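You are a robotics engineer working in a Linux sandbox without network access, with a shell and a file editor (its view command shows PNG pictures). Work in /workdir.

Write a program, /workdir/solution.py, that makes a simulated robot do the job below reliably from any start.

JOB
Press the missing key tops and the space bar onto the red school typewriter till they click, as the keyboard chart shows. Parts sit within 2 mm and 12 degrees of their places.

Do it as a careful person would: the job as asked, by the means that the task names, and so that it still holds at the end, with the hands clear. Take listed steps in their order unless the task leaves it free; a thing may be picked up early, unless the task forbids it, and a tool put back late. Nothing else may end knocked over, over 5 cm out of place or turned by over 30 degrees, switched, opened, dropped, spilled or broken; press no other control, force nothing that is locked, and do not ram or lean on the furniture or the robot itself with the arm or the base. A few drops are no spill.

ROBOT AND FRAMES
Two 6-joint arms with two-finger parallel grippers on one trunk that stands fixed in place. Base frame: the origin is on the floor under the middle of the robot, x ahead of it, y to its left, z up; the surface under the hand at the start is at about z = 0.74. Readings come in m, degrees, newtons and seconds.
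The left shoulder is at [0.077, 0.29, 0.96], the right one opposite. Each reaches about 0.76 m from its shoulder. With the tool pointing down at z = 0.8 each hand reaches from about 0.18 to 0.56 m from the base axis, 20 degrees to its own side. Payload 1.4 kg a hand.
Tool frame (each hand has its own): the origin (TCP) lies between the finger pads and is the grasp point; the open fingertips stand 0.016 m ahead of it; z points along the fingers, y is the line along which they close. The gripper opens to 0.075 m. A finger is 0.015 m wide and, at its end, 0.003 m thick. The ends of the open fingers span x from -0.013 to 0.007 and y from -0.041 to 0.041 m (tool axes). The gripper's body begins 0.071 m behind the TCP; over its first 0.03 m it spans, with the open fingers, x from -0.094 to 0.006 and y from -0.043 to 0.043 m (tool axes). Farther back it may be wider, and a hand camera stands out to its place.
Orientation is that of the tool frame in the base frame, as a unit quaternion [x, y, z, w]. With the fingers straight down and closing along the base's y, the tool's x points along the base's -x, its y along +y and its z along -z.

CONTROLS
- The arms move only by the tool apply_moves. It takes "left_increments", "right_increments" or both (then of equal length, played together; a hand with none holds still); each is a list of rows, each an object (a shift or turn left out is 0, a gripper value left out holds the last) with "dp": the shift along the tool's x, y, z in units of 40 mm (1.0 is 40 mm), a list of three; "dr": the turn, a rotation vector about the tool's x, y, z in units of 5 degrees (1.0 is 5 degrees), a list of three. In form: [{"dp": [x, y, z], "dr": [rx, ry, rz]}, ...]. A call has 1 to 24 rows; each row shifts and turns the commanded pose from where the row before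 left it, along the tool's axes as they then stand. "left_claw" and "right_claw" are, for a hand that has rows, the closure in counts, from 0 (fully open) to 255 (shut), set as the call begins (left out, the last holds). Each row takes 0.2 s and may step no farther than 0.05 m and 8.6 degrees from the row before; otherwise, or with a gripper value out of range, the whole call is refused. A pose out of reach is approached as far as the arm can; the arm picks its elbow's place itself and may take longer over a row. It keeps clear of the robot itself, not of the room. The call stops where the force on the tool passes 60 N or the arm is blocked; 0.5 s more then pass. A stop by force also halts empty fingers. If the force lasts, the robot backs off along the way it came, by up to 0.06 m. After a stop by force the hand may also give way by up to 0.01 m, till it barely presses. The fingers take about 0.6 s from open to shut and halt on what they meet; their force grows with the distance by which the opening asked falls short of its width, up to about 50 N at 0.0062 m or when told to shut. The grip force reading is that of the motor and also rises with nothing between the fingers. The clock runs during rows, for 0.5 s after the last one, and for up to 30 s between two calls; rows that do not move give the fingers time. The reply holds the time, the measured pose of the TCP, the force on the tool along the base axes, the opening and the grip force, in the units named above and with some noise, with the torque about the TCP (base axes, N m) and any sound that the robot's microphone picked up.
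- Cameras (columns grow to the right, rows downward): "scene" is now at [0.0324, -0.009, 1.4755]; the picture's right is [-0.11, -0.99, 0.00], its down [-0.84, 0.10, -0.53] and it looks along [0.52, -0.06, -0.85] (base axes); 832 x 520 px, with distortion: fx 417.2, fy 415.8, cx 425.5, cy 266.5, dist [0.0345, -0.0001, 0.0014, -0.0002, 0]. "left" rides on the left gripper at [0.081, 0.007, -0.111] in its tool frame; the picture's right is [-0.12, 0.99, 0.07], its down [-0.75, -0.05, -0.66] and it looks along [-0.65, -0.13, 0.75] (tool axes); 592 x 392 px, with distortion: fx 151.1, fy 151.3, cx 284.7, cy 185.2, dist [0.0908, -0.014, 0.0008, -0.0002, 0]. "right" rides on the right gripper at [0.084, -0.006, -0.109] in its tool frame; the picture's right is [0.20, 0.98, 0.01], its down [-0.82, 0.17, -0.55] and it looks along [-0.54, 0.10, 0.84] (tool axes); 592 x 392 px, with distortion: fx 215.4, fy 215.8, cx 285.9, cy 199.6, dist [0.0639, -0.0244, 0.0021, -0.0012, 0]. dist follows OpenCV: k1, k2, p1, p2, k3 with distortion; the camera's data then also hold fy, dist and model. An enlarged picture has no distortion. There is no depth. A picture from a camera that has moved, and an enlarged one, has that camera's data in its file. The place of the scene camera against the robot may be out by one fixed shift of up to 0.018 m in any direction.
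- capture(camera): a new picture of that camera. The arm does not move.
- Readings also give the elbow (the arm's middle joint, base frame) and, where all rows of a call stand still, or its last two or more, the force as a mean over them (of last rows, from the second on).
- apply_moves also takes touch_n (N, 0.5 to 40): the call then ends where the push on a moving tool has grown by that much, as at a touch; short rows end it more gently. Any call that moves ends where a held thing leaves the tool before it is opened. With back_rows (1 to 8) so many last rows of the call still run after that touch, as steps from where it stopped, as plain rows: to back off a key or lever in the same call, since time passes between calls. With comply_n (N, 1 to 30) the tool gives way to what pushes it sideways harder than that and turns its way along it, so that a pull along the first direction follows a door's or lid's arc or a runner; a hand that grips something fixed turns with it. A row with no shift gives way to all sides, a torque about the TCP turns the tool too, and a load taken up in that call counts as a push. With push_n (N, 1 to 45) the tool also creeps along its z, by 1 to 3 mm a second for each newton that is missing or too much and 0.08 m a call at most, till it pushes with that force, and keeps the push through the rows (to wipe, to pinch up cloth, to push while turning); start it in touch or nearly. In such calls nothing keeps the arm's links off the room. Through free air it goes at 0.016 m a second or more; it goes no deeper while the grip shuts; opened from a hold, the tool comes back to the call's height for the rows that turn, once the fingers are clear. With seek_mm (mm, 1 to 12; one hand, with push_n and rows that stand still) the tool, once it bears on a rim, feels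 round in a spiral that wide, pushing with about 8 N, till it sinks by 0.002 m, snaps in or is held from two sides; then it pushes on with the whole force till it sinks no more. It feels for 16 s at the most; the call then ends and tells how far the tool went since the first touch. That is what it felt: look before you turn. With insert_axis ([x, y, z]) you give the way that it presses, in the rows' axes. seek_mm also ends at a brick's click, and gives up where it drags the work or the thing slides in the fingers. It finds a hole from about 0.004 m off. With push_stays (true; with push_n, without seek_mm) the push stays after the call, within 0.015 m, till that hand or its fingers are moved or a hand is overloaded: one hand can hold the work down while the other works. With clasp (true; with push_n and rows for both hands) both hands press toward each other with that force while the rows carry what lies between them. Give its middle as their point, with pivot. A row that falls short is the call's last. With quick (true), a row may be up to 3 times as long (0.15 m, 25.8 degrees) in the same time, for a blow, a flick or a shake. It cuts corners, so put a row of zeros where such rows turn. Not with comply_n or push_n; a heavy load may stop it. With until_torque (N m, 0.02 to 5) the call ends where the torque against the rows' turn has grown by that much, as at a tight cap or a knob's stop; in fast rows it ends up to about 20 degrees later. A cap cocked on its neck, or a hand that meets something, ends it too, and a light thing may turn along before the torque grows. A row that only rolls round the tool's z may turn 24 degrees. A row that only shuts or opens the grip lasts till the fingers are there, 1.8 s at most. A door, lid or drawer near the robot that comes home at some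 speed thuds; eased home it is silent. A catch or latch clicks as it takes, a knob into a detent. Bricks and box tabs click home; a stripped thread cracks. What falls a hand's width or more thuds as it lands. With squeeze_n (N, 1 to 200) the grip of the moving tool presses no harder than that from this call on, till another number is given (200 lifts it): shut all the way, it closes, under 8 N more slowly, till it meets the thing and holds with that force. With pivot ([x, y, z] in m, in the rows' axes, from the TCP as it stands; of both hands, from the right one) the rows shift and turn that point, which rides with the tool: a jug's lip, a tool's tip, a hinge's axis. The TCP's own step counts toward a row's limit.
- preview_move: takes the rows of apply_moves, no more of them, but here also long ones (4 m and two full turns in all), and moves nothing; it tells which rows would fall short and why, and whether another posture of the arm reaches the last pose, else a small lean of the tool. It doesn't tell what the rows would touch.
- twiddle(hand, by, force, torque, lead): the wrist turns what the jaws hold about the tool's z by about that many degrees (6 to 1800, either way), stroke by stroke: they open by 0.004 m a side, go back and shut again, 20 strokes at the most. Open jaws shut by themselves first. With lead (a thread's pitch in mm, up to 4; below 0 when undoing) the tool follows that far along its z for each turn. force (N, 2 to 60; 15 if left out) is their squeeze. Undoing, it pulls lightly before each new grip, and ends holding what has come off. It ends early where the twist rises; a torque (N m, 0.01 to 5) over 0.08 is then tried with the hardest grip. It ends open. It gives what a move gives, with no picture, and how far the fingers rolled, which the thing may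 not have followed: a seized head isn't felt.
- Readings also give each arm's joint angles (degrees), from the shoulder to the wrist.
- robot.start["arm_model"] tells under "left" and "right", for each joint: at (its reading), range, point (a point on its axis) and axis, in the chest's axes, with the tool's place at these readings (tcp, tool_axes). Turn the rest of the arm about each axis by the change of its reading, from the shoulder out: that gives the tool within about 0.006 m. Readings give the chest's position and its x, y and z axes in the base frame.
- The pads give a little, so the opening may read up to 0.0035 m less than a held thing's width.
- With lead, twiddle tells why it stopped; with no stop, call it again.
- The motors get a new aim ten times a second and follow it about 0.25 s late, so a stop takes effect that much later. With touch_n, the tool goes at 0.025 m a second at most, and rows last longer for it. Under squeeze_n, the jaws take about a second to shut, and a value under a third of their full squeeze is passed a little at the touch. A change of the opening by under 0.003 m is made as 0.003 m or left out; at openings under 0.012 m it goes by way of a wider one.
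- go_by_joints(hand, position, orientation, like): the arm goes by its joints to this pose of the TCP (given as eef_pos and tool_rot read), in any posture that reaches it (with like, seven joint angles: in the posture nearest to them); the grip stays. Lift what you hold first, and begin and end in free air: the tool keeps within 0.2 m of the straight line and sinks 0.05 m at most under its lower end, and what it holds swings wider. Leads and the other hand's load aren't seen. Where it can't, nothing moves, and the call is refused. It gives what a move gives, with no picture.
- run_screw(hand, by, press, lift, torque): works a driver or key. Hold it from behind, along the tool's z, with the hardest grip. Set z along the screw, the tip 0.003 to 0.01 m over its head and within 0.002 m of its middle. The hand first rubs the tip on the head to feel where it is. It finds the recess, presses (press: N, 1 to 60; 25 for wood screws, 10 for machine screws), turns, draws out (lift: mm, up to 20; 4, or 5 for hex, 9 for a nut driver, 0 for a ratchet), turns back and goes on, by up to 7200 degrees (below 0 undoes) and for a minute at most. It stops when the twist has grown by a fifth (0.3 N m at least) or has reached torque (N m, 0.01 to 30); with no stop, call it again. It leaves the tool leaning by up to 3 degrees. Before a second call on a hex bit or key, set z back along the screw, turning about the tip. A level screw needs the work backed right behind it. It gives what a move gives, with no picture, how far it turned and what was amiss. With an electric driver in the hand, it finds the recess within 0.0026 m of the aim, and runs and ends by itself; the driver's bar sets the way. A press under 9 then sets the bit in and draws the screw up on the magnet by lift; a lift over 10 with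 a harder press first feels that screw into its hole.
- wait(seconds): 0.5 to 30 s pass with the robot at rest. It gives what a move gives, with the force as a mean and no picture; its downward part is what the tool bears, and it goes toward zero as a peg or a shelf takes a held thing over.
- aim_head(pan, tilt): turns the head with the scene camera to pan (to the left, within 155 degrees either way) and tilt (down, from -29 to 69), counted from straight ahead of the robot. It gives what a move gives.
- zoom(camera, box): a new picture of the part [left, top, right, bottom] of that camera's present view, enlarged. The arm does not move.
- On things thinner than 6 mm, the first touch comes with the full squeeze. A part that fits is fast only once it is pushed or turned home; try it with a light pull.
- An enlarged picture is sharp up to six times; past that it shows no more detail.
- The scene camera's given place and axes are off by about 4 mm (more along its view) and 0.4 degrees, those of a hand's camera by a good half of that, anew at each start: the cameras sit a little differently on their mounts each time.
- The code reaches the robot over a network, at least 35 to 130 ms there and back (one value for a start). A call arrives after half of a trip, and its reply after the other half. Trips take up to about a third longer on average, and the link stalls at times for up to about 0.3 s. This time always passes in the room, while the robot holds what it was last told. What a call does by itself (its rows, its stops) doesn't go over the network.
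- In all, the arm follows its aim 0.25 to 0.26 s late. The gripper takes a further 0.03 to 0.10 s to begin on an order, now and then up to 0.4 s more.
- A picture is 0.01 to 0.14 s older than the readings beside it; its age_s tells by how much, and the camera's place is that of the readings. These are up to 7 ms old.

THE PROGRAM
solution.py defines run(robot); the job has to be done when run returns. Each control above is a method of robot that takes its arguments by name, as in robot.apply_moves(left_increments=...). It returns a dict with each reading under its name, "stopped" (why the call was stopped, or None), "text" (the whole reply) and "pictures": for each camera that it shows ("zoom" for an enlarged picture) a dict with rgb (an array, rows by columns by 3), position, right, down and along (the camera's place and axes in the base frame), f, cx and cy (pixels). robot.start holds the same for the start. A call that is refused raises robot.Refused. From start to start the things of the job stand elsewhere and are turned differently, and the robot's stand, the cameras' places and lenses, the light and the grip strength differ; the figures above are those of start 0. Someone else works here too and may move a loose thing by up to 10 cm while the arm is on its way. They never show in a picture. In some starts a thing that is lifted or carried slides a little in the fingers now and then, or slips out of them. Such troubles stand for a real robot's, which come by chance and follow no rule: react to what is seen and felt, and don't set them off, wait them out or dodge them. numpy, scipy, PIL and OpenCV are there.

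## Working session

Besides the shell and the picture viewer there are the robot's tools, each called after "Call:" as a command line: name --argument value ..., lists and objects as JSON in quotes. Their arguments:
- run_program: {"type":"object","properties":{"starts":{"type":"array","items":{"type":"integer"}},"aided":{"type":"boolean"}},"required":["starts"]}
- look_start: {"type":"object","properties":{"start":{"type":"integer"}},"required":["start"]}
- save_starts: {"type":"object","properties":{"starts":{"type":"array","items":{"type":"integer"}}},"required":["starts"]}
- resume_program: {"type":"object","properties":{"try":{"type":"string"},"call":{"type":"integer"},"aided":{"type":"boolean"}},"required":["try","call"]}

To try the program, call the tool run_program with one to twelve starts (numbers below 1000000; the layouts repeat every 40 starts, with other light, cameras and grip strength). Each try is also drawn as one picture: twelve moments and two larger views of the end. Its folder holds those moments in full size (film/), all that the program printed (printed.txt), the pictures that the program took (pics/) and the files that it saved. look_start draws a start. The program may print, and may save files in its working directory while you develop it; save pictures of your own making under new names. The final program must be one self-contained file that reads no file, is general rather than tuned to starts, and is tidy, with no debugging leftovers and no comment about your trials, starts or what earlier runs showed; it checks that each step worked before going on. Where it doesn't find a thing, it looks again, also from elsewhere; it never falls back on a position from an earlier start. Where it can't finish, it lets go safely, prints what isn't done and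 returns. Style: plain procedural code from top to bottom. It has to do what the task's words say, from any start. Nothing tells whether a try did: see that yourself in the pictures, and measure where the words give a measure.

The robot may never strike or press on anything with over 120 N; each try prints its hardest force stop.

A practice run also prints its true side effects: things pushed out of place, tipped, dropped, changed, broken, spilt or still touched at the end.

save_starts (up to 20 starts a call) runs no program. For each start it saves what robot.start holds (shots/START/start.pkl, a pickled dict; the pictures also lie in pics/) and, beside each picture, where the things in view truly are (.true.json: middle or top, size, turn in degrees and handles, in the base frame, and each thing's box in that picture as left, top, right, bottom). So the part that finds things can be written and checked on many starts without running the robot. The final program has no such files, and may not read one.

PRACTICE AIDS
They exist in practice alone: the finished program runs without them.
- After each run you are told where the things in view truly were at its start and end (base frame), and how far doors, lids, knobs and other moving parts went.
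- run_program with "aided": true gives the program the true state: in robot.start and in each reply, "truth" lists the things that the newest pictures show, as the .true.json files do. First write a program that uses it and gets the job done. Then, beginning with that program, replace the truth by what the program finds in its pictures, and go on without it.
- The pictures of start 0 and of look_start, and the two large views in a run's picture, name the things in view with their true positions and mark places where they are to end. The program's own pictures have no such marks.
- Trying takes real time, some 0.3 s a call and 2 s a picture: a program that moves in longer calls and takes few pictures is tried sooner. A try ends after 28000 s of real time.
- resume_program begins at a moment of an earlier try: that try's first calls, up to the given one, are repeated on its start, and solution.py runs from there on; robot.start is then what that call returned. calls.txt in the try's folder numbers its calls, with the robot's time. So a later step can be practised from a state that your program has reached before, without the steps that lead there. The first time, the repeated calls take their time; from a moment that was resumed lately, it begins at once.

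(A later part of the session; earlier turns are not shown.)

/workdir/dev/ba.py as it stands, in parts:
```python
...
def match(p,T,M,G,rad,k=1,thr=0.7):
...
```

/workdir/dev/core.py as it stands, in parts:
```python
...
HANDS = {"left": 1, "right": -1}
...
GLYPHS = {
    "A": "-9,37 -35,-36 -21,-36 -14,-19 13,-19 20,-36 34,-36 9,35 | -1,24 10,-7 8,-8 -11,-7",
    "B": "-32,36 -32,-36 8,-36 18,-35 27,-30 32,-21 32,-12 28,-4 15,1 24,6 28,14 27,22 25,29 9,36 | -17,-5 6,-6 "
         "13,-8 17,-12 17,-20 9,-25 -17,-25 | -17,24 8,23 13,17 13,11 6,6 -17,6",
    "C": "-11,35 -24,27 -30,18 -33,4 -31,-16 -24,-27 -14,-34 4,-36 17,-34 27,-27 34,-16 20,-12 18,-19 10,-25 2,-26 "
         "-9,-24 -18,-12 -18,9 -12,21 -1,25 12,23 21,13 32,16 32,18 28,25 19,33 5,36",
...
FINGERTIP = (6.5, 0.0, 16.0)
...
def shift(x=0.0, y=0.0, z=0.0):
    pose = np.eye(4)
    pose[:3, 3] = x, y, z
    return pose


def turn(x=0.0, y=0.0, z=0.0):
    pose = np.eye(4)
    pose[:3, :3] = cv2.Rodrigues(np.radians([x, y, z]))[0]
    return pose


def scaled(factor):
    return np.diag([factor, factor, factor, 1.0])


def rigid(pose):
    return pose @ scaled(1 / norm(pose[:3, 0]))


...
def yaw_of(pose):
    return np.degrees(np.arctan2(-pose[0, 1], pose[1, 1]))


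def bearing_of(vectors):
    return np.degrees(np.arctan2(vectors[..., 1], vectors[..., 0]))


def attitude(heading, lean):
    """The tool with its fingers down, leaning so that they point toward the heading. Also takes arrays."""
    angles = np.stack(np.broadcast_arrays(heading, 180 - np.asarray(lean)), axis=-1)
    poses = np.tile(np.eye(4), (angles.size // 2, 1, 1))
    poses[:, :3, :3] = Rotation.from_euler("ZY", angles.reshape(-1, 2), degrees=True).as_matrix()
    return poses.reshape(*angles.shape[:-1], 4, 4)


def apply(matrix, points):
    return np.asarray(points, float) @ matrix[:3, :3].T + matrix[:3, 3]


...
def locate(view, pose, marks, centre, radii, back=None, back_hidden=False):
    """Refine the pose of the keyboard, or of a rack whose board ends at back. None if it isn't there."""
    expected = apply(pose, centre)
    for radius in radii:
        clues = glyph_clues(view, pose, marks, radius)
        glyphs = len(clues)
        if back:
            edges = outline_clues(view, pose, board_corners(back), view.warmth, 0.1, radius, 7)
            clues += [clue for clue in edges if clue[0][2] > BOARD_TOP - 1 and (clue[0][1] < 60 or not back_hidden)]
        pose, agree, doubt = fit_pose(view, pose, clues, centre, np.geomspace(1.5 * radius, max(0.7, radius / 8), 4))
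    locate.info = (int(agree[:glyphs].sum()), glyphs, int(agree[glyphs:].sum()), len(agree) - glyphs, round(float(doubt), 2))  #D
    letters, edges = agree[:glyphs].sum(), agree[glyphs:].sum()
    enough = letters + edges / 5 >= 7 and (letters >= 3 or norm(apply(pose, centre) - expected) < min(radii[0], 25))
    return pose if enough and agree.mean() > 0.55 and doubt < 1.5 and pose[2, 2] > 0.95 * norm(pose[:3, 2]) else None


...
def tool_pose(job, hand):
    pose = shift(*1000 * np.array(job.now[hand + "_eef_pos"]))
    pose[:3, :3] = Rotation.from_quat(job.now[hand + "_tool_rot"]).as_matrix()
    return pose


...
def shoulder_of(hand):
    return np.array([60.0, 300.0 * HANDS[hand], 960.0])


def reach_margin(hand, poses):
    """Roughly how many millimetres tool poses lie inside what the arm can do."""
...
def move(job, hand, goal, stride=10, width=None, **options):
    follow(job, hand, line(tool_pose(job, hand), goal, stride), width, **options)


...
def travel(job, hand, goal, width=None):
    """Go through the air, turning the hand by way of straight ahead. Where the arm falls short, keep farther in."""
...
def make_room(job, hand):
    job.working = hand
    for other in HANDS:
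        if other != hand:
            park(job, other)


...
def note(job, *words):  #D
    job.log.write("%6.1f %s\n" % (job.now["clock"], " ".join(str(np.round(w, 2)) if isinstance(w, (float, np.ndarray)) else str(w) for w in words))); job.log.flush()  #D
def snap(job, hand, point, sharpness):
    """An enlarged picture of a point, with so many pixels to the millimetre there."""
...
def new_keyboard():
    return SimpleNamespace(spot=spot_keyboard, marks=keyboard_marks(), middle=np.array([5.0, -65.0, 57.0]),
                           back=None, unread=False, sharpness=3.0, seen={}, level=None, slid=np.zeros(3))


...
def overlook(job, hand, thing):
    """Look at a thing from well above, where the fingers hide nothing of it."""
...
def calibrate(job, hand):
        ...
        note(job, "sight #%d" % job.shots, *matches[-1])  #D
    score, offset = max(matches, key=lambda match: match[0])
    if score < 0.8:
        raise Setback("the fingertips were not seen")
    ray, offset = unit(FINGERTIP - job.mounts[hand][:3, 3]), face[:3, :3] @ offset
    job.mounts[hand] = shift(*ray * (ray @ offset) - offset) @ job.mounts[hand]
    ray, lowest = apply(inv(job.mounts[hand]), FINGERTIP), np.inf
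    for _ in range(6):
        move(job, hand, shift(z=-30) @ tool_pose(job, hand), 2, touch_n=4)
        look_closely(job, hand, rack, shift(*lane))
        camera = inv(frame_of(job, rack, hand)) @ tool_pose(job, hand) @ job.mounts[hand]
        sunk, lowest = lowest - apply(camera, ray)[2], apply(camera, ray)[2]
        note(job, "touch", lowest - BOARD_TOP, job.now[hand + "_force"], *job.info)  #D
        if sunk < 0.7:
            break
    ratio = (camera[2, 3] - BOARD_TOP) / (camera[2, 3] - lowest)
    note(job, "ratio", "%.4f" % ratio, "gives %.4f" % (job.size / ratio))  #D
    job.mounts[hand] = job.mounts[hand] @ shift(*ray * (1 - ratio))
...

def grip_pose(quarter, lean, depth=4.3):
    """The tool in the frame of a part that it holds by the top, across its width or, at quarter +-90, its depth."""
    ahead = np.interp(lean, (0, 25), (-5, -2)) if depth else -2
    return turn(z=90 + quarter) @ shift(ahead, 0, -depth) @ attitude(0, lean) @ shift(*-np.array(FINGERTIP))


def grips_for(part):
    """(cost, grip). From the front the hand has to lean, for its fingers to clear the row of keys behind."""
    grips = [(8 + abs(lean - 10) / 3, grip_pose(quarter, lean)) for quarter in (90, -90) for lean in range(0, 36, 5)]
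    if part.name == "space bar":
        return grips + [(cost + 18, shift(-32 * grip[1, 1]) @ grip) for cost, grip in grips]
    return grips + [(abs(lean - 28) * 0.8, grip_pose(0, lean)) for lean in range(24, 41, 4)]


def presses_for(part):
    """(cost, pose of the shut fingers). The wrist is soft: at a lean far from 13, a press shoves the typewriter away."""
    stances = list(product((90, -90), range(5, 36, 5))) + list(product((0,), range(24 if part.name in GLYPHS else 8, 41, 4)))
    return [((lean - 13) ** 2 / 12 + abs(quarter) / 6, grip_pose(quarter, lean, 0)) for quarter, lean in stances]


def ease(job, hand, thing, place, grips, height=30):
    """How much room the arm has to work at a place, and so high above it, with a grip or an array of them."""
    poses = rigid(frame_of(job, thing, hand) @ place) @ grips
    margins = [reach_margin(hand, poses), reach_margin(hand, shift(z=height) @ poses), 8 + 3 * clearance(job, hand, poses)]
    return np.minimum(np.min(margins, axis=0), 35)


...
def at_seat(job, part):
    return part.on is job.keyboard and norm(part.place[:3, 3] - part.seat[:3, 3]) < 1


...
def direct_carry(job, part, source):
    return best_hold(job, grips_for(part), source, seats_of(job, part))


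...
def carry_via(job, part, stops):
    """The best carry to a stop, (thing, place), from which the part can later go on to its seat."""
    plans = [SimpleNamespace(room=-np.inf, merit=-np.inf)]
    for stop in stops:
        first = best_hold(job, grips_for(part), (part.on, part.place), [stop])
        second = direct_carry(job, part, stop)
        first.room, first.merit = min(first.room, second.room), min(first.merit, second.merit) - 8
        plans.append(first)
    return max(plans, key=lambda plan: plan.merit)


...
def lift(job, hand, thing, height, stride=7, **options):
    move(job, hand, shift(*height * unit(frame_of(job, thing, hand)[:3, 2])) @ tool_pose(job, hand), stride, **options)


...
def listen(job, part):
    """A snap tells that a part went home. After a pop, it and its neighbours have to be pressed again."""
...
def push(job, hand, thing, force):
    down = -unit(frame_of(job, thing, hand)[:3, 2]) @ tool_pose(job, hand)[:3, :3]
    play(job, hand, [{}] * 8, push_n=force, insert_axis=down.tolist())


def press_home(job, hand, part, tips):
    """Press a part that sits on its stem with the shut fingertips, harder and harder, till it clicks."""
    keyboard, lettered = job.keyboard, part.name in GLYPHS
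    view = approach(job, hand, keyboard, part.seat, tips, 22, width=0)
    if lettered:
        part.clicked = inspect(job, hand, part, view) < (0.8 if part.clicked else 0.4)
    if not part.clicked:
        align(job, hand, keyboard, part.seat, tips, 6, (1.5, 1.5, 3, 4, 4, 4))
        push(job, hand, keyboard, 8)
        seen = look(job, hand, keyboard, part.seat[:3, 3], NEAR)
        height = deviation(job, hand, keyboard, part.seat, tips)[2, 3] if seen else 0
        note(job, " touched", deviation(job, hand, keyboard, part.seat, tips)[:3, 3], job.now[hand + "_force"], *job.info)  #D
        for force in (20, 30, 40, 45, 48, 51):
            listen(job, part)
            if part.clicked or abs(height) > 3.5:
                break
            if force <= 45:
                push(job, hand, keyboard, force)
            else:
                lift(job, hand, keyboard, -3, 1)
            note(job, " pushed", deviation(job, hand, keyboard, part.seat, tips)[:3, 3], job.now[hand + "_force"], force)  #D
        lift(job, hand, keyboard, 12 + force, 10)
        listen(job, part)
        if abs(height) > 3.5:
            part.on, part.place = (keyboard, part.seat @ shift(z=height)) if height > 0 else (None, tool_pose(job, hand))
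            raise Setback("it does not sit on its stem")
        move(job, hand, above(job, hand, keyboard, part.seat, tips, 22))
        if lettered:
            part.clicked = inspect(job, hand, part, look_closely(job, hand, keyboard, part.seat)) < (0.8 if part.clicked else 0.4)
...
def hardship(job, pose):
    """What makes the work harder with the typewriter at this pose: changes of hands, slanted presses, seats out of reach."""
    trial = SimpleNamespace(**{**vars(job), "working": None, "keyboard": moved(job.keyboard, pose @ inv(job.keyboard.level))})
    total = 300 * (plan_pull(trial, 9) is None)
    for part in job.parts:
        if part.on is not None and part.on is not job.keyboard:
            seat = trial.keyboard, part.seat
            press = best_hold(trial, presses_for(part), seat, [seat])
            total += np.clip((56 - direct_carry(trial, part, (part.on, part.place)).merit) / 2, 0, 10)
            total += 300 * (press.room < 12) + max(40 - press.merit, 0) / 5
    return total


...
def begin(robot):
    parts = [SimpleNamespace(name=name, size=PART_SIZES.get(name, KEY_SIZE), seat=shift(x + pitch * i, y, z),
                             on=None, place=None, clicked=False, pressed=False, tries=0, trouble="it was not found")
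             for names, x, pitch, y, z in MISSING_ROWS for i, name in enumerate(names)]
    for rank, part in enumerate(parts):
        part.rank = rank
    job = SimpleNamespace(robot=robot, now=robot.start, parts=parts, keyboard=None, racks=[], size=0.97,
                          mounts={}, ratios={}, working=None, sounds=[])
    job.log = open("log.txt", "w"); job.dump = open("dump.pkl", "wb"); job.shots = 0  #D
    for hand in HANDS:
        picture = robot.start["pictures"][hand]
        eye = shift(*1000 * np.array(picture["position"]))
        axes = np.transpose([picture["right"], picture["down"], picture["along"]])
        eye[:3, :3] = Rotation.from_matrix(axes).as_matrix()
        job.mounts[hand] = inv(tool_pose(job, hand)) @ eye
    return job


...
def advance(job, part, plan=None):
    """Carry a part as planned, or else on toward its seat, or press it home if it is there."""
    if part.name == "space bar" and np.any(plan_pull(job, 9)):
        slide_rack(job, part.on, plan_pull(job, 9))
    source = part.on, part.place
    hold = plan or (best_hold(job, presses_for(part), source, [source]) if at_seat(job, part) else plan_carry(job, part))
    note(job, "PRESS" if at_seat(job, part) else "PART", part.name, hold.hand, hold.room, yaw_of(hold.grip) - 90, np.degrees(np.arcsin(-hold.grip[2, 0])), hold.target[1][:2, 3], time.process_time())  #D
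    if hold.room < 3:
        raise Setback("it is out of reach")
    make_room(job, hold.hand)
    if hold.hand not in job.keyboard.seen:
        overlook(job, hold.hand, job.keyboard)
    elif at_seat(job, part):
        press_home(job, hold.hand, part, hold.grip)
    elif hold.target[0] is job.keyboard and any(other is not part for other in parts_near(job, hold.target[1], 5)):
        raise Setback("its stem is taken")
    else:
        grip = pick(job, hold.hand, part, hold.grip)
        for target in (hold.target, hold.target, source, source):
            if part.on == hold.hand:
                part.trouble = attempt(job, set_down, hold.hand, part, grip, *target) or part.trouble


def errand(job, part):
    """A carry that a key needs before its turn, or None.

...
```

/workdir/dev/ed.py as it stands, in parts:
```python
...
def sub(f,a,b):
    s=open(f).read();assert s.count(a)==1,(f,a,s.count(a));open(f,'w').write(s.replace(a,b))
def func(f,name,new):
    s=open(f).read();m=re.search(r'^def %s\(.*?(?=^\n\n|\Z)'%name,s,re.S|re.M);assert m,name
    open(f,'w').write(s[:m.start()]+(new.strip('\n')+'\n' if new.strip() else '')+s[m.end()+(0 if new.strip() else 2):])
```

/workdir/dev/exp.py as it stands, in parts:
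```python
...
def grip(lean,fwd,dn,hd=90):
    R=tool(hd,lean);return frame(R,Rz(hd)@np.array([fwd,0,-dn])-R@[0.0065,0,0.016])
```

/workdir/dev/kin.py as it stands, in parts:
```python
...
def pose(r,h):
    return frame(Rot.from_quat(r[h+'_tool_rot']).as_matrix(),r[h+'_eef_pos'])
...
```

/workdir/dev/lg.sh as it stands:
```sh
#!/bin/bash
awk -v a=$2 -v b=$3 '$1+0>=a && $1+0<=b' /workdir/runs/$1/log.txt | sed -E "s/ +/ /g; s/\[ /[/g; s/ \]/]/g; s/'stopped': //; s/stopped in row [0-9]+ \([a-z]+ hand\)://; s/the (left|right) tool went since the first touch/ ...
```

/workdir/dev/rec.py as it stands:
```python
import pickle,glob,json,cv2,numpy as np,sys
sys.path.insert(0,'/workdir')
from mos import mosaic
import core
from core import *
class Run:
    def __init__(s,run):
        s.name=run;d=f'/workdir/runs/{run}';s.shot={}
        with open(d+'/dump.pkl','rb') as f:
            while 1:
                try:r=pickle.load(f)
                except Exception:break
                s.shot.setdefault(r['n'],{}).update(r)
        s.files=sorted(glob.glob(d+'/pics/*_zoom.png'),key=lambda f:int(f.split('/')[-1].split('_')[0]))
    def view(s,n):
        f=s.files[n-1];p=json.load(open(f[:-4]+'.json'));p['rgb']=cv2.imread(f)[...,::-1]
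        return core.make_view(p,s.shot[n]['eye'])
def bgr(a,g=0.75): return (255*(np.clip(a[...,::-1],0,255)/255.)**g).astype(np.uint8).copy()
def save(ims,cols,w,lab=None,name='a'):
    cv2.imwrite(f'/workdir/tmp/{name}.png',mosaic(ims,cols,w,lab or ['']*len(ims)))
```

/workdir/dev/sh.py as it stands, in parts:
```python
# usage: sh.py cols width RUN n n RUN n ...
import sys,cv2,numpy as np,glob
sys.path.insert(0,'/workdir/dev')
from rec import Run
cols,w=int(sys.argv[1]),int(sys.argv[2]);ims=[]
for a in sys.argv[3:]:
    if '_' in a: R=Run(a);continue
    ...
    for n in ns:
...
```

View /workdir/tmp/a.png

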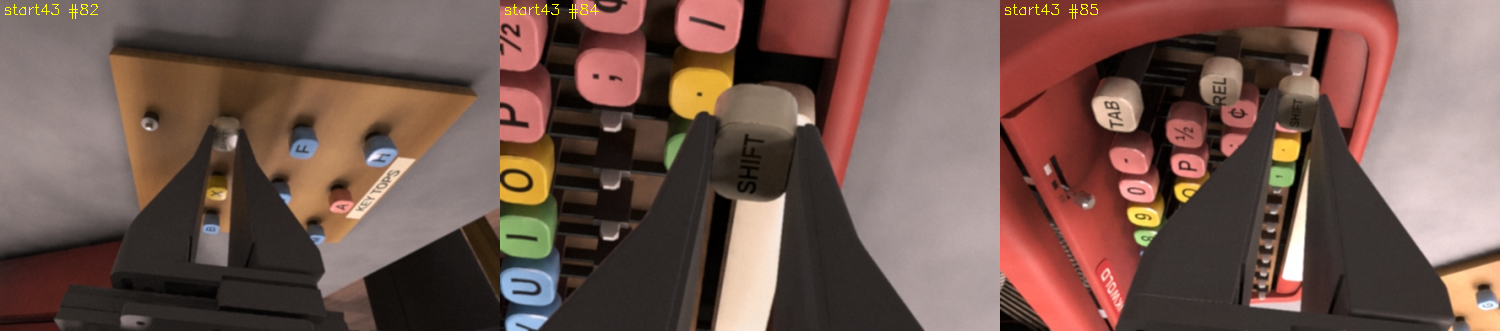

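```bash
cd /workdir; ls shots | tr '\n' ' '; python3 -c "
import cv2,numpy as np
ims=[cv2.imread(f'shots/{s}/pics/000_scene.png') for s in (19,33,27,17)]
cv2.imwrite('tmp/a.png',np.vstack([np.hstack(ims[:2]),np.hstack(ims[2:])]))"
```

```text
0 1 10 11 12 13 14 15 16 17 18 19 2 20 21 22 23 24 25 26 27 28 29 3 30 31 32 33 34 35 36 37 38 39 4 5 6 7 8 9 
```

View /workdir/tmp/a.png

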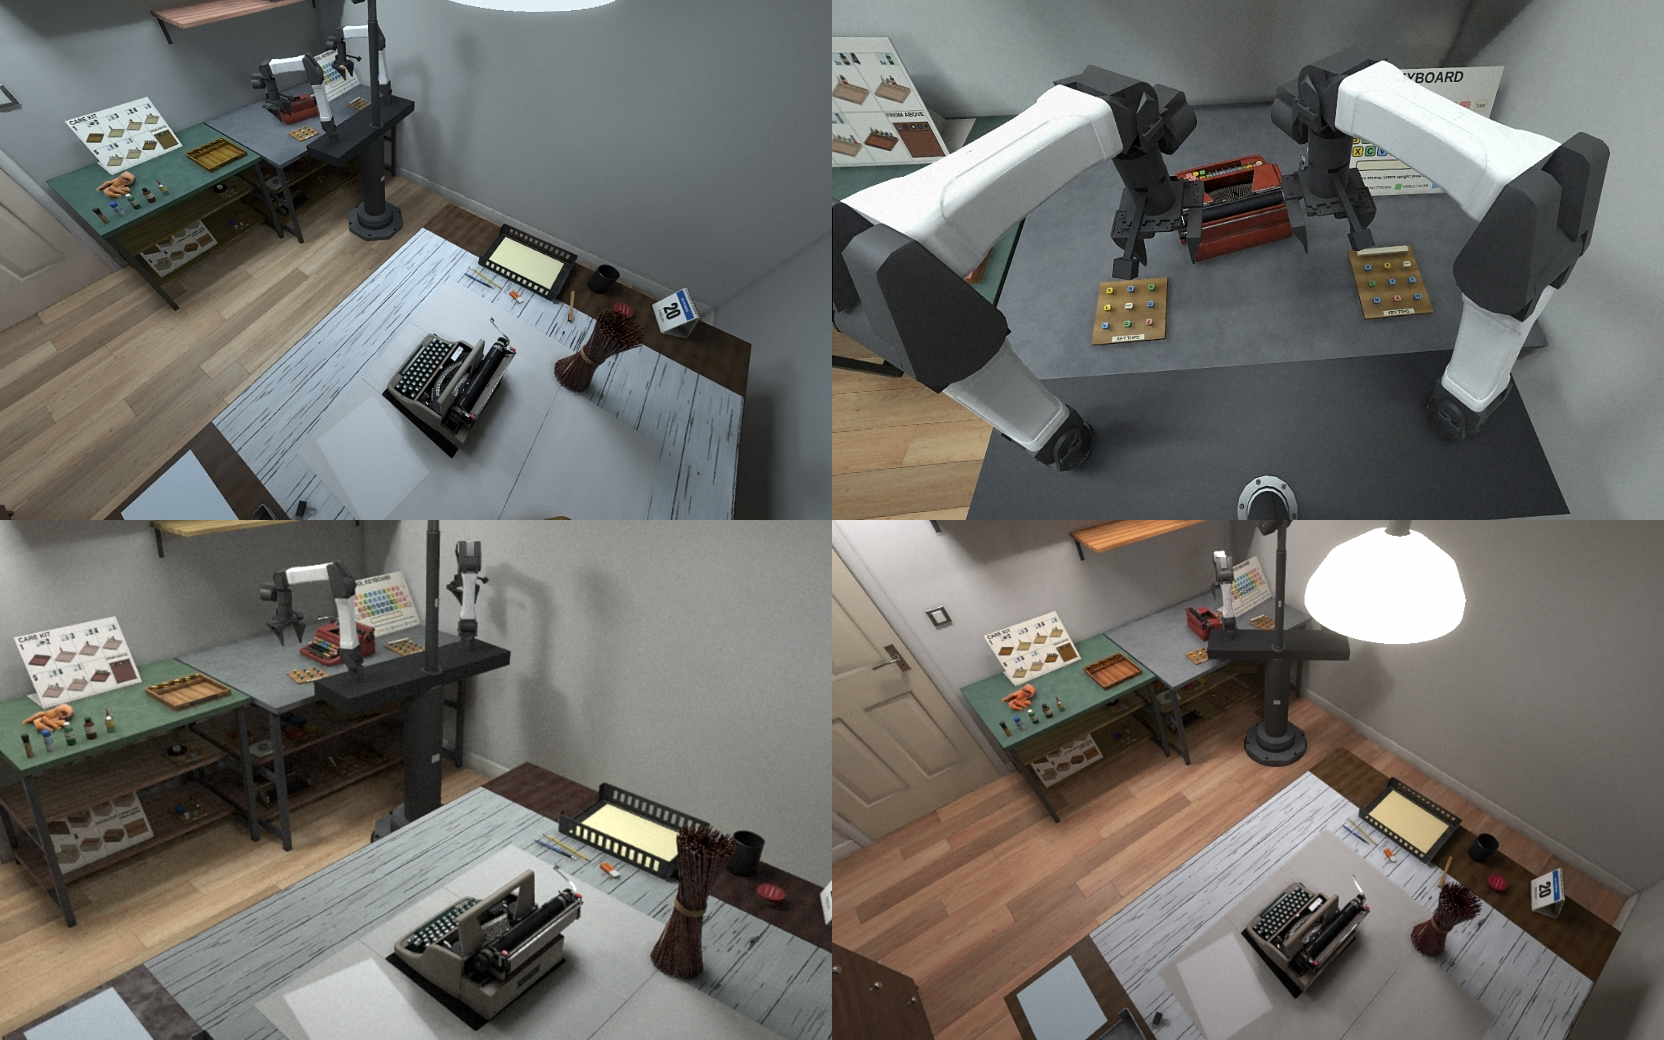

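```bash
cd /workdir; python3 -c "
import cv2,numpy as np
ims=[cv2.imread(f'shots/{s}/pics/000_{h}.png') for s in (19,33) for h in ('left','right')]
cv2.imwrite('tmp/a.png',np.vstack([np.hstack(ims[:2]),np.hstack(ims[2:])]))"; ls runs | tr '\n' ' '; cat dev/t16.py; cat dev/top.py | head -30
```

```text
002_start1 005_start0 006_start0 007_start0 008_start0 009_start0 010_start0 011_start0 012_start0 013_start0 014_start0 014_start5 014_start6 015_start0 016_start0 016_start5 017_start1 017_start10 017_start11 017_start2 017_start3 017_start4 017_start40 017_start45 017_start6 017_start7 017_start8 017_start9 018_start1 018_start10 018_start2 018_start4 018_start40 018_start45 018_start6 018_start8 019_start10034 019_start1007 019_start11014 019_start12029 019_start2008 019_start3009 019_start4010 019_start5012 019_start6015 019_start7018 019_start8020 019_start9022 020_start2008 020_start7018 021_start16 021_start3 021_start32 022_start16 022_start24 022_start27 022_start3 023_start14 023_start16 023_start2008 023_start21 023_start24 023_start27 023_start3 023_start30 023_start34 023_start37 024_start43 024_start48 024_start50 024_start54 024_start55 024_start56 024_start60 024_start64 024_start67 024_start69 024_start70 024_start77 025_start54 026_start54 027_start43 027_start44 027_start54 027_start55 027_start56 027_start60 027_start64 027_start67 027_start70 027_start72 027_start74 027_start77 from tp import *
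for s in range(40):
    try: job=mkjob(s)
    except Exception as e: print(s,'?',e);continue
    b=bench_of(job);P=job.keyboard.level;Q=inv(b)@P
    rel=[(p.name[:2],round(plan_carry(job,p).room)) for p in job.parts[1:] if direct_carry(job,p,(p.on,p.place)).room<12]
    pl=plan_pull(job,9)
    pr=[best_hold(job,presses_for(p),(job.keyboard,p.seat),[(job.keyboard,p.seat)]) for p in job.parts]
    print('%2d b(%d,%d,%d) P(%d,%d,%d) Q(%d,%d,%d) aw%d'%(s,*b[:2,3],yaw_of(b)+90,*P[:2,3],yaw_of(P)+90,*Q[:2,3],yaw_of(Q),awkwardness(job)),'pull',None if pl is None else round(norm(pl)),'maxlean',round(max(np.degrees(np.arcsin(-h.grip[2,0])) for h in pr)),' '.join('%s%d'%r for r in rel))
import sys,json,cv2,numpy as np,pickle
ims=[]
for s in sys.argv[1:]:
    st=pickle.load(open(f'/workdir/shots/{s}/start.pkl','rb'));p=st['pictures']['scene']
    x,y=np.meshgrid(np.linspace(1.15,.15,330),np.linspace(.75,-.75,495),indexing='ij')
    d=np.dstack([x,y,x*0+.742])-p['position'];z=d@p['along'];u=(d@p['right'])/z*p['f']+p['cx'];v=(d@p['down'])/z*p['f']+p['cy']
    im=cv2.remap(np.ascontiguousarray(p['rgb'][...,::-1]),u.astype('f'),v.astype('f'),1);im=(255*(im/255)**.7).astype(np.uint8);cv2.putText(im,s+str(np.round(p['position'],1)),(5,15),0,.5,(0,255,255));ims.append(im)
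cv2.imwrite('/workdir/tmp/a.png',np.vstack([np.hstack(ims[i:i+3]) for i in range(0,len(ims),3)]))
```

View /workdir/tmp/a.png

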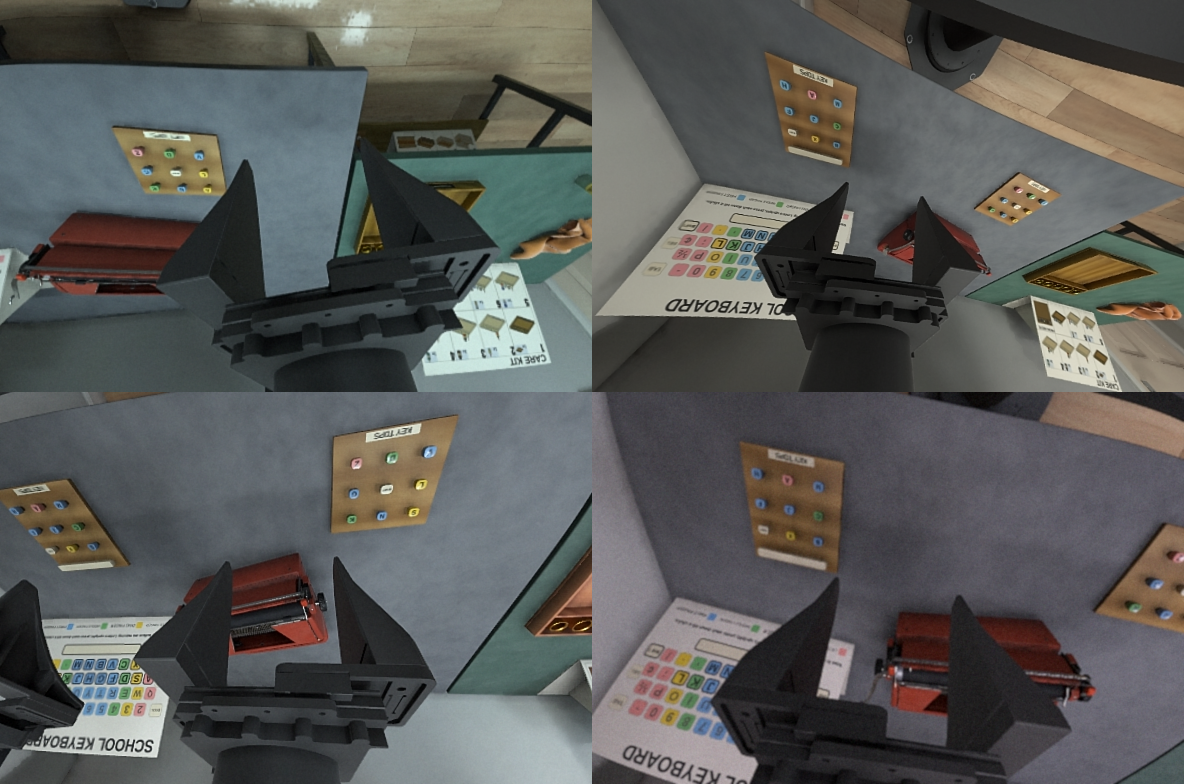

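```bash
cd /workdir; cat > dev/t17.py <<'E'
import sys,re,glob,numpy as np
for d in sorted(glob.glob('/workdir/runs/%s/log.txt'%sys.argv[1])):
    t=open(d).read();rows=[]
    for b in re.split(r'\n(?= *[\d.]+ (?:PART|PRESS|STROKES|FETCH))',t)[1:]:
        m=re.match(r' *([\d.]+) PRESS (space bar|\S+) (\S)\S+ (\S+) (\S+) (\S+)',b)
        if not m or 'touched' not in b: continue
        to=re.search(r'touched \[ *(\S+) +(\S+) +(\S+?) *\] \[(.*?)\]',b)
        pu=re.findall(r'pushed \[.*?\] \[(.*?)\] (\d+)',b)
        rows.append((int(pu[-1][1]) if pu else 8,m[1],m[2][:2],m[3],round(float(m[5])),round(float(m[6])),to[1],to[2],to[3],to[4],pu[-1][0] if pu else ''))
    if not rows: continue
    med=np.median([r[0] for r in rows])
    print(d.split('/')[-2],'med',med,'n',len(rows),'xy rms of normal %.2f %.2f'%tuple(np.sqrt(np.mean([[float(r[6])**2,float(r[7])**2] for r in rows if r[0]<=med],0))))
    for r in rows:
        if r[0]>med+12: print('   ',*r)
E
python3 dev/t17.py '027_*'
```

```text
027_start43 med 8.0 n 18 xy rms of normal 0.90 0.50
    30 183.8 sp l 0 12 -0.21 0.82 0.75 -0.4, 0.0, 8.6 -2.1, 0.9, 30.2
027_start44 med 8.0 n 18 xy rms of normal 0.74 1.11
    51 790.5 G l 0 24 1.91 1.08 -0.04 -3.4, 2.1, 7.4 -12.4, 7.1, 54.0
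027_start54 med 30.0 n 21 xy rms of normal 0.79 0.74
    51 450.6 V l 0 24 -1.17 -1.79 -0.06 -1.2, 1.8, 8.8 -5.2, 9.9, 55.3
    45 607.4 C l 0 24 0.75 -1.8 -0.12 0.3, 1.2, 10.7 -4.4, 6.6, 46.1
    51 691.7 X l 0 24 0.07 -2.49 -0.05 1.0, 1.0, 8.8 -3.3, 9.2, 53.0
    51 714.2 X l 0 24 0.25 -2.59 -0.02 0.4, 2.6, 8.5 -4.8, 9.9, 53.3
    51 814.3 SH l 90 20 1.2 0.56 -0.49 -0.5, -0.2, 11.0 -12.9, 4.0, 52.5
027_start55 med 40.0 n 21 xy rms of normal 0.96 1.02
027_start56 med 8.0 n 18 xy rms of normal 0.60 0.80
    51 673.3 H r 0 24 -2.06 0.8 -0.11 -4.1, -2.3, 8.7 -14.1, -3.7, 51.3
027_start60 med 20.0 n 9 xy rms of normal 0.71 2.13
    48 315.8 SH r 0 24 -0.58 -2.77 -0.55 -2.2, -0.2, 10.2 -15.1, -2.2, 51.6
    40 721.0 C r 0 24 -1.03 -1.35 -0.16 -0.8, 0.9, 8.2 -12.1, -3.9, 40.7
    40 1352.7 J r 0 24 0.16 -2.07 -0.4 -1.7, -0.4, 9.8 -10.9, -2.6, 40.2
    40 1392.0 H r 0 24 0.39 -1.37 -0.07 -1.5, 0.9, 7.6 -11.4, -3.0, 39.3
027_start64 med 20.0 n 19 xy rms of normal 0.72 0.63
    40 572.9 Z l 0 24 0.34 -1.27 -0.07 -2.3, 1.4, 9.4 -12.1, 2.7, 39.5
    40 872.4 F l 0 24 -1.18 -1.44 -0.02 -0.7, 0.6, 8.8 -9.4, 2.5, 39.1
027_start67 med 20.0 n 16 xy rms of normal 1.01 0.85
    51 510.2 X l 0 28 -1.22 -1.4 0.5 -3.0, 2.0, 7.7 -13.0, 12.1, 55.2
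027_start70 med 30.0 n 19 xy rms of normal 0.71 0.35
    45 311.3 N l 0 24 0.01 -1.64 0.09 0.9, -1.3, 9.9 -12.7, 2.9, 45.9
    48 560.3 Z l 0 24 0.39 -2.15 -0.37 -2.2, -0.3, 11.3 -13.5, 0.7, 49.9
    45 788.3 H l 0 24 0.28 -1.59 0.1 0.0, -0.9, 9.2 -13.2, 1.9, 44.7
027_start72 med 8.0 n 17 xy rms of normal 1.05 0.92
027_start74 med 8.0 n 18 xy rms of normal 0.84 1.16
027_start77 med 8.0 n 18 xy rms of normal 1.02 0.98
```

```bash
cd /workdir/dev; cat > e24.py <<'E'
from ed import *
sub('p1.py','''    enough = letters + edges / 5 >= 7 and (letters >= 3 or norm(apply(pose, centre) - expected) < min(radii[0], 25))
    return pose if enough and agree.mean() > 0.55 and doubt < 1.5 and pose[2, 2] > 0.95 * norm(pose[:3, 2]) else None''',
'''    surprise = norm(apply(pose, centre) - expected)
    enough = letters + edges / 5 >= (5 if surprise < 6 else 7) and (letters >= 3 or surprise < min(radii[0], 25))
    return pose if enough and agree.mean() > 0.55 and doubt < 1.5 and pose[2, 2] > 0.95 * norm(pose[:3, 2]) else None''')
func('p4.py','grip_pose','''
def grip_pose(quarter, lean, depth=4.3, ahead=None):
    """The tool in the frame of a part that it holds by the top, across its width or, at quarter +-90, its depth."""
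    ahead = np.interp(lean, (0, 25), (-5, -2)) if ahead is None else ahead
    return turn(z=90 + quarter) @ shift(ahead, 0, -depth) @ attitude(0, lean) @ shift(*-np.array(FINGERTIP))


def blindness(part, quarter):
    """The cost of a hand that points along the keyboard from its end, and so hides most of it from the camera."""
    return max(part.seat[0, 3] * np.sin(np.radians(quarter)) - 40, 0) / 4
''')
func('p4.py','grips_for','''
def grips_for(part):
    """(cost, grip). From the front the hand has to lean, for its fingers to clear the row of keys behind."""
    grips = [(8 + abs(lean - 10) / 3 + blindness(part, quarter), grip_pose(quarter, lean))
             for quarter in (90, -90) for lean in range(0, 36, 5)]
    if part.name == "space bar":
        return grips + [(cost + 18, shift(-32 * grip[1, 1]) @ grip) for cost, grip in grips]
    return grips + [(abs(lean - 28) * 0.8, grip_pose(0, lean)) for lean in range(24, 41, 4)]
''')
func('p4.py','presses_for','''
def presses_for(part):
    """(cost, pose of the shut fingers). The wrist is soft: at a lean far from 13, a press shoves the typewriter away.

    From the front, the row behind keeps the fingertips off a key's middle, and the key may jam.
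    """
    stances = [(quarter, lean, -0.5) for quarter in (60, -60, 90, -90) for lean in range(5, 41, 4)]
    stances += [(0, lean, -1.7) for lean in range(24 if part.name in GLYPHS else 8, 41, 4)]
    return [((lean - 13) ** 2 / 12 + abs(abs(quarter) - 60) / 6 + blindness(part, quarter), grip_pose(quarter, lean, 0, ahead))
            for quarter, lean, ahead in stances]
''')
func('p4.py','best_hold','''
def best_hold(job, part, options, source, targets):
    """The hand and the grip, of (cost, grip) options, that best reach source and a target, each (thing, place)."""
    costs, grips = (np.array(column) for column in zip(*options))
    holds = []
    for hand, target in product(HANDS, targets):
        room = np.minimum(ease(job, hand, *source, grips), ease(job, hand, *target, grips))
        merit = room + 2 * np.minimum(room, 14) - costs + 3 * (hand == job.working)
        for failed in part.failed:
            merit -= 10 * (hand == failed.hand) * (norm((grips - failed.grip)[:, :3, :3], axis=(1, 2)) < 0.3)
        best = (merit - 1000 * (room < 3)).argmax()
        holds.append(SimpleNamespace(room=room[best], merit=merit[best], hand=hand, grip=grips[best], target=target))
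    return max(holds, key=lambda hold: (hold.room >= 3, hold.merit))


def plan_press(job, part):
    return best_hold(job, part, presses_for(part), (job.keyboard, part.seat), [(job.keyboard, part.seat)])
''')
sub('p4.py','best_hold(job, grips_for(part), source','best_hold(job, part, grips_for(part), source')
sub('p4.py','best_hold(job, grips_for(part), (part.on','best_hold(job, part, grips_for(part), (part.on')
sub('p6.py','''            seat = trial.keyboard, part.seat
            press = best_hold(trial, presses_for(part), seat, [seat])
''','''            press = plan_press(trial, part)
''')
sub('p9.py','best_hold(job, presses_for(part), source, [source]) if','plan_press(job, part) if')
sub('p9.py','tries=0, trouble','tries=0, failed=[], trouble')
sub('p9.py','''    make_room(job, hold.hand)
    if hold.hand not in job.keyboard.seen:
        overlook(job, hold.hand, job.keyboard)
    elif at_seat(job, part):
''','''    make_room(job, hold.hand)
    part.failed.append(hold)
    if hold.hand not in job.keyboard.seen:
        overlook(job, hold.hand, job.keyboard)
    elif at_seat(job, part):
''')
sub('p9.py','''part, grip, *target) or part.trouble
''','''part, grip, *target) or part.trouble
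        if part.on is not hold.target[0]:
            return
    part.failed.pop()
''')
sub('p5.py','''        for force in (20, 30, 40, 45, 48, 51):
            listen(job, part)
            if part.clicked or abs(height) > 3.5:
                break
            if force <= 45:
                push(job, hand, keyboard, force)
            else:
                lift(job, hand, keyboard, -3, 1)
''','''        for force in (20, 30, 40, 45):
            listen(job, part)
            if part.clicked or abs(height) > 3.5:
                break
            push(job, hand, keyboard, force)
''')
sub('p5.py','6, (1.5, 1.5, 3, 4, 4, 4))','6, (1.1, 1.1, 3, 4, 4, 4))')
sub('p3.py','''        move(job, hand, shift(z=-30) @ tool_pose(job, hand), 2, touch_n=4)
''','''        push(job, hand, rack, 6)
''')
E
python3 e24.py; python3 build.py
cat > x1.py <<'E'


def run(robot):
    cv2.setNumThreads(1)
    job = begin(robot)
    t = next(t for t in robot.start["truth"] if "red school" in t["name"])
    sc = t["size"][0] / 0.35
    W = shift(*1000 * np.array(t["centre"][:2]), 1000 * t["foot_top_z"][0]) @ turn(z=t["yaw"]) @ scaled(sc)
    print(t)
    hand = "right" if yaw_of(W) < -120 or yaw_of(W) > 150 else "left"
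    job.size = sc
    job.keyboard = new_keyboard(); job.keyboard.level = rigid(W)
    make_room(job, hand)
    for px, pz, dist in ((120, 90, 130), (0, 110, 130), (-100, 110, 130), (140, 110, 70), (60, 110, 60)):
        middle = apply(W, (px, 110, pz))
        bearing = bearing_of(middle - shoulder_of(hand))
        swing, lean = np.mgrid[-45:46:15, 0:75:5].reshape(2, -1)
        poses = shift(*middle) @ attitude(bearing + swing, lean) @ shift(-10, 0, -dist)
        room = np.minimum(reach_margin(hand, poses), 20)
        with suppress(Setback):
            travel(job, hand, poses[np.argmax(room - abs(swing) / 10 - abs(lean - 20) / 5)], 0)
        snap(job, hand, middle, 2.0)
        pickle.dump(dict(n=job.shots, W=W), job.dump)
    spots = [(70, y) for y in range(160, 30, -7)] + [(x, 95) for x in range(190, 110, -8)]
    for x, y in spots:
        p = apply(W, (x, y, 165))
        bearing = bearing_of(p - shoulder_of(hand))
        lean = np.arange(0, 50, 5)
        heading = (yaw_of(W) - bearing + 90) % 180 - 90 + bearing if y != 95 else yaw_of(W) - 90
        poses = shift(*p) @ attitude(heading, lean) @ shift(*-np.array(FINGERTIP))
        room = np.minimum(reach_margin(hand, shift(z=-70) @ poses), 10)
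        k = np.argmax(room - lean / 50)
        with suppress(Setback):
            travel(job, hand, poses[k], 0)
            move(job, hand, poses[k])
            for _ in range(2):
                push(job, hand, job.keyboard, 5)
            q = apply(inv(W) @ tool_pose(job, hand), FINGERTIP)
            snap(job, hand, tool_pose(job, hand)[:3, 3], 3.0)
            note(job, "probe #%d" % job.shots, x, y, lean[k], room[k], q, job.now[hand + "_force"])
            move(job, hand, shift(z=10) @ poses[k])
E
cat core.py x1.py > ../solution.py
```

```text
(no output)
```

Call:
run_program --starts '[33]' --aided true

```text
start 33: the program ran to its end; ended at 250 s after 185 calls; force stops 0; side effects: none; picture: runs/028_start33/film.png
truly, at the start (base frame, m): red school typewriter middle [0.608, 0.033, 0.809], turned 103.0 degrees; space bar middle [0.428, -0.315, 0.756], turned -89.0 degrees; letter a key top middle [0.305, -0.318, 0.755], turned -89.0 degrees; letter s key top middle [0.37, 0.325, 0.755], turned -89.0 degrees; letter d key top middle [0.289, 0.276, 0.755], turned -89.0 degrees; letter f key top middle [0.347, -0.364, 0.755], turned -89.0 degrees; letter g key top middle [0.331, 0.23, 0.755], turned -89.0 degrees; letter h key top middle [0.306, -0.365, 0.755], turned -89.0 degrees; letter j key top middle [0.346, -0.317, 0.755], turned -89.0 degrees; letter k key top middle [0.372, 0.231, 0.755], turned -89.0 degrees; letter l key top middle [0.329, 0.324, 0.755], turned -89.0 degrees; letter z key top middle [0.29, 0.229, 0.755], turned -89.0 degrees; letter x key top middle [0.387, -0.316, 0.755], turned -89.0 degrees; letter c key top middle [0.345, -0.27, 0.755], turned -89.0 degrees; letter v key top middle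 [0.288, 0.323, 0.755], turned -89.0 degrees; letter b key top middle [0.386, -0.269, 0.755], turned -89.0 degrees
truly, at the end (base frame, m): red school typewriter middle [0.608, 0.033, 0.809], turned 103.0 degrees; space bar middle [0.428, -0.315, 0.756], turned -89.0 degrees; letter a key top middle [0.305, -0.318, 0.755], turned -89.0 degrees; letter s key top middle [0.37, 0.325, 0.755], turned -89.0 degrees; letter d key top middle [0.289, 0.276, 0.755], turned -89.0 degrees; letter f key top middle [0.347, -0.364, 0.755], turned -89.0 degrees; letter g key top middle [0.331, 0.23, 0.755], turned -89.0 degrees; letter h key top middle [0.306, -0.365, 0.755], turned -89.0 degrees; letter j key top middle [0.346, -0.317, 0.755], turned -89.0 degrees; letter k key top middle [0.372, 0.231, 0.755], turned -89.0 degrees; letter l key top middle [0.329, 0.324, 0.755], turned -89.0 degrees; letter z key top middle [0.29, 0.229, 0.755], turned -89.0 degrees; letter x key top middle [0.387, -0.316, 0.755], turned -89.0 degrees; letter c key top middle [0.345, -0.27, 0.755], turned -89.0 degrees; letter v key top middle [0.288, 0.323, 0.755], turned -89.0 degrees; letter b key top middle [0.386, -0.269, 0.755], turned -89.0 degrees
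{'name': 'red school typewriter', 'centre': [0.608, 0.033, 0.809], 'size': [0.347, 0.286, 0.149], 'yaw': 103.0, 'tilt': 0, 'foot_top_z': [0.735, 0.884]}
```

```bash
cd /workdir; dev/lg.sh 028_start33 0 999 110 | cut -d' ' -f4-; python3 dev/sh.py 3 560 028_start33 1-5 14
```

```text
#6 70 160 0 10.0 [69.64 160.58 129.07] [0.0, 0.6, 0.5]
#7 70 153 0 10.0 [70.03 154.6 128.63] [0.9, -1.1, 0.1]
{'left hand out of reach, ': 'row 6 (row 6: joint 4 at its end (1 is at the shoulder); short by 0.005 
#8 70 146 0 10.0 [71.28 147.93 126.78] [1.4, -0.9, 0.6]
{'left hand out of reach, ': 'row 5 (row 5: joint 4 at its end (1 is at the shoulder); short by 0.01 m
{'left hand out of reach, ': 'row 5 (row 5: joint 4 at its end (1 is at the shoulder); short by 0.004 
{'left hand out of reach, ': 'row 1 (row 1: joint 4 at its end (1 is at the shoulder); short by 0.005 
#9 70 139 0 10.0 [75.71 142.3 134.2] [2.5, -3.5, 6.0]
{'left hand out of reach, ': 'row 4 (row 4: joint 4 at its end (1 is at the shoulder); short by 0.006 
{'left hand out of reach, ': 'row 5 (row 5: joint 4 at its end (1 is at the shoulder); short by 0.01 m
{'left hand out of reach, ': 'row 1 (row 1: joint 4 at its end (1 is at the shoulder); short by 0.004 
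#10 70 132 0 10.0 [77.63 139.99 139.96] [1.4, -1.9, 6.9]
{'left hand out of reach, ': 'row 3 (row 3: joint 4 at its end (1 is at the shoulder); short by 0.007 
{'left hand out of reach, ': 'row 6 (row 6: joint 4 at its end (1 is at the shoulder); short by 0.018 
{'left hand out of reach, ': 'row 1 (row 1: joint 4 at its end (1 is at the shoulder); short by 0.004 
#11 70 125 0 10.0 [79.82 135.99 141.26] [1.5, -1.1, 0.7]
{'left hand out of reach, ': 'row 3 (row 3: joint 4 at its end (1 is at the shoulder); short by 0.009 
{'left hand out of reach, ': 'row 1 (row 1: joint 4 at its end (1 is at the shoulder); short by 0.004 
#12 70 118 5 10.0 [71.7 119.33 127.92] [0.9, -0.4, 0.9]
{'left hand out of reach, ': 'row 5 (row 5: joint 4 at its end (1 is at the shoulder); short by 0.009 
{'left hand out of reach, ': 'row 5 (row 5: joint 4 at its end (1 is at the shoulder); short by 0.01 m
{'left hand out of reach, ': 'row 2 (row 2: joint 4 at its end (1 is at the shoulder); short by 0.007 
#13 70 111 5 10.0 [76.23 117.66 133.2] [1.4, -1.0, 0.7]
{'left hand out of reach, ': 'row 4 (row 4: joint 4 at its end (1 is at the shoulder); short by 0.006 
{'left hand out of reach, ': 'row 4 (row 4: joint 4 at its end (1 is at the shoulder); short by 0.013 
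{'left hand out of reach, ': 'row 1 (row 1: joint 4 at its end (1 is at the shoulder); short by 0.005 
#14 70 104 5 10.0 [79.36 114.98 137.76] [3.8, -1.2, 0.6]
{'left hand out of reach, ': 'row 3 (row 3: joint 4 at its end (1 is at the shoulder); short by 0.008 
#15 70 97 10 10.0 [75.44 102.93 132.61] [4.7, -2.2, 0.3]
{'left hand out of reach, ': 'row 5 (row 5: joint 4 at its end (1 is at the shoulder); short by 0.006 
{'left hand out of reach, ': 'row 5 (row 5: joint 4 at its end (1 is at the shoulder); short by 0.006 
{'left hand out of reach, ': 'row 1 (row 1: joint 4 at its end (1 is at the shoulder); short by 0.005 
#16 70 90 10 10.0 [79.96 100.95 130.57] [2.2, -1.9, 0.1]
{'left hand out of reach, ': 'row 4 (row 4: joint 4 at its end (1 is at the shoulder); short by 0.006
{'left hand out of reach, ': 'row 3 (row 3: joint 4 at its end (1 is at the shoulder); short by 0.01 
{'left hand out of reach, ': 'row 1 (row 1: joint 4 at its end (1 is at the shoulder); short by 0.006
#17 70 83 10 10.0 [82.37 98.83 132.66] [-2.0, 1.2, -0.3]
{'left hand out of reach, ': 'row 4 (row 4: joint 4 at its end (1 is at the shoulder); short by 0.009
{'left hand out of reach, ': 'row 1 (row 1: joint 4 at its end (1 is at the shoulder); short by 0.008
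#18 70 76 15 10.0 [78.67 88.29 130.57] [2.2, -0.8, 5.6]
{'left hand out of reach, ': 'row 5 (row 5: joint 4 at its end (1 is at the shoulder); short by 0.008
{'left hand out of reach, ': 'row 3 (row 3: joint 4 at its end (1 is at the shoulder); short by 0.006
{'left hand out of reach, ': 'row 2 (row 2: joint 4 at its end (1 is at the shoulder); short by 0.005
#19 70 69 15 10.0 [80.43 83.33 125.89] [3.1, -1.0, 0.2]
{'left hand out of reach, ': 'row 5 (row 5: joint 4 at its end (1 is at the shoulder); short by 0.01 
{'left hand out of reach, ': 'row 7 (row 7: joint 4 at its end (1 is at the shoulder); short by 0.01 
{'left hand out of reach, ': 'row 1 (row 1: joint 4 at its end (1 is at the shoulder); short by 0.005
#20 70 62 15 10.0 [80.61 77.87 130.28] [2.4, -1.9, 0.6]
{'left hand out of reach, ': 'row 4 (row 4: joint 4 at its end (1 is at the shoulder); short by 0.009
{'left hand out of reach, ': 'row 5 (row 5: joint 4 at its end (1 is at the shoulder); short by 0.004
{'left hand out of reach, ': 'row 1 (row 1: joint 4 at its end (1 is at the shoulder); short by 0.005
#21 70 55 20 10.0 [74.01 62.37 124.32] [3.1, -0.9, 0.6]
{'left hand out of reach, ': 'row 6 (row 6: joint 4 at its end (1 is at the shoulder); short by 0.009
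{'left hand out of reach, ': 'row 4 (row 4: joint 4 at its end (1 is at the shoulder); short by 0.01 
{'left hand out of reach, ': 'row 1 (row 1: joint 4 at its end (1 is at the shoulder); short by 0.007
{'left hand out of reach, ': 'row 3 (row 3: joint 4 at its end (1 is at the shoulder); short by 0.0 m
{'left hand out of reach, ': 'row 2 (row 2: joint 4 at its end (1 is at the shoulder); short by 0.0 m
#22 70 48 20 10.0 [71.92 50.67 164.54] [0.6, -0.1, -0.3]
{'left hand out of reach, ': "row 1 (row 1: the arm can't take that pose from this posture; short by 
{'left hand out of reach, ': "row 5 (row 5: the arm can't take that pose from this posture; short by 
#23 70 41 25 10.0 [71.14 42.78 119.78] [2.2, -0.3, 0.2]
{'left hand out of reach, ': "row 5 (row 5: the arm can't take that pose from this posture; short by 
{'left hand out of reach, ': "row 5 (row 5: the arm can't take that pose from this posture; short by 
{'left hand out of reach, ': "row 1 (row 1: the arm can't take that pose from this posture; short by 
#24 70 34 25 10.0 [74.47 42.1 121.61] [3.7, -1.1, 0.6]
{'left hand out of reach, ': "row 5 (row 5: the arm can't take that pose from this posture; short by 
#25 190 95 0 10.0 [190.31 95.8 130.65] [1.2, 0.1, 0.3]
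#26 182 95 0 10.0 [182.49 96.13 130.07] [0.8, -1.0, 0.4]
#27 174 95 0 10.0 [174.47 95.93 128.95] [-3.3, 0.4, -1.3]
#28 166 95 0 10.0 [166.19 94.48 130.62] [0.7, 0.2, 0.3]
#29 158 95 0 10.0 [158.39 95.76 129.35] [4.7, -1.5, -0.1]
{'left hand out of reach, ': 'row 5 (row 5: joint 4 at its end (1 is at the shoulder); short by 0.005
{'left hand out of reach, ': 'row 1 (row 1: joint 4 at its end (1 is at the shoulder); short by 0.003
#30 150 95 0 10.0 [151.16 98.95 129.23] [2.6, -0.7, 1.5]
{'left hand out of reach, ': 'row 5 (row 5: joint 4 at its end (1 is at the shoulder); short by 0.01 
{'left hand out of reach, ': 'row 5 (row 5: joint 4 at its end (1 is at the shoulder); short by 0.004
{'left hand out of reach, ': 'row 1 (row 1: joint 4 at its end (1 is at the shoulder); short by 0.005
#31 142 95 0 10.0 [144.31 100.22 130.5] [1.1, -0.1, 0.6]
{'left hand out of reach, ': 'row 5 (row 5: joint 4 at its end (1 is at the shoulder); short by 0.01 
{'left hand out of reach, ': 'row 5 (row 5: joint 4 at its end (1 is at the shoulder); short by 0.01 
{'left hand out of reach, ': 'row 1 (row 1: joint 4 at its end (1 is at the shoulder); short by 0.003
#32 134 95 0 10.0 [137.53 102.53 134.42] [3.4, -1.4, 0.4]
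{'left hand out of reach, ': 'row 4 (row 4: joint 4 at its end (1 is at the shoulder); short by 0.009
{'left hand out of reach, ': 'row 5 (row 5: joint 4 at its end (1 is at the shoulder); short by 0.01 
{'left hand out of reach, ': 'row 1 (row 1: joint 4 at its end (1 is at the shoulder); short by 0.006
#33 126 95 0 10.0 [133.27 105.01 134.84] [1.1, -0.1, 0.0]
{'left hand out of reach, ': 'row 4 (row 4: joint 4 at its end (1 is at the shoulder); short by 0.01 
{'left hand out of reach, ': 'row 4 (row 4: joint 4 at its end (1 is at the shoulder); short by 0.016
{'left hand out of reach, ': 'row 1 (row 1: joint 4 at its end (1 is at the shoulder); short by 0.005
#34 118 95 0 10.0 [125.93 107.21 137.79] [2.4, -0.9, -0.3]
{'left hand out of reach, ': 'row 3 (row 3: joint 4 at its end (1 is at the shoulder); short by 0.009
```

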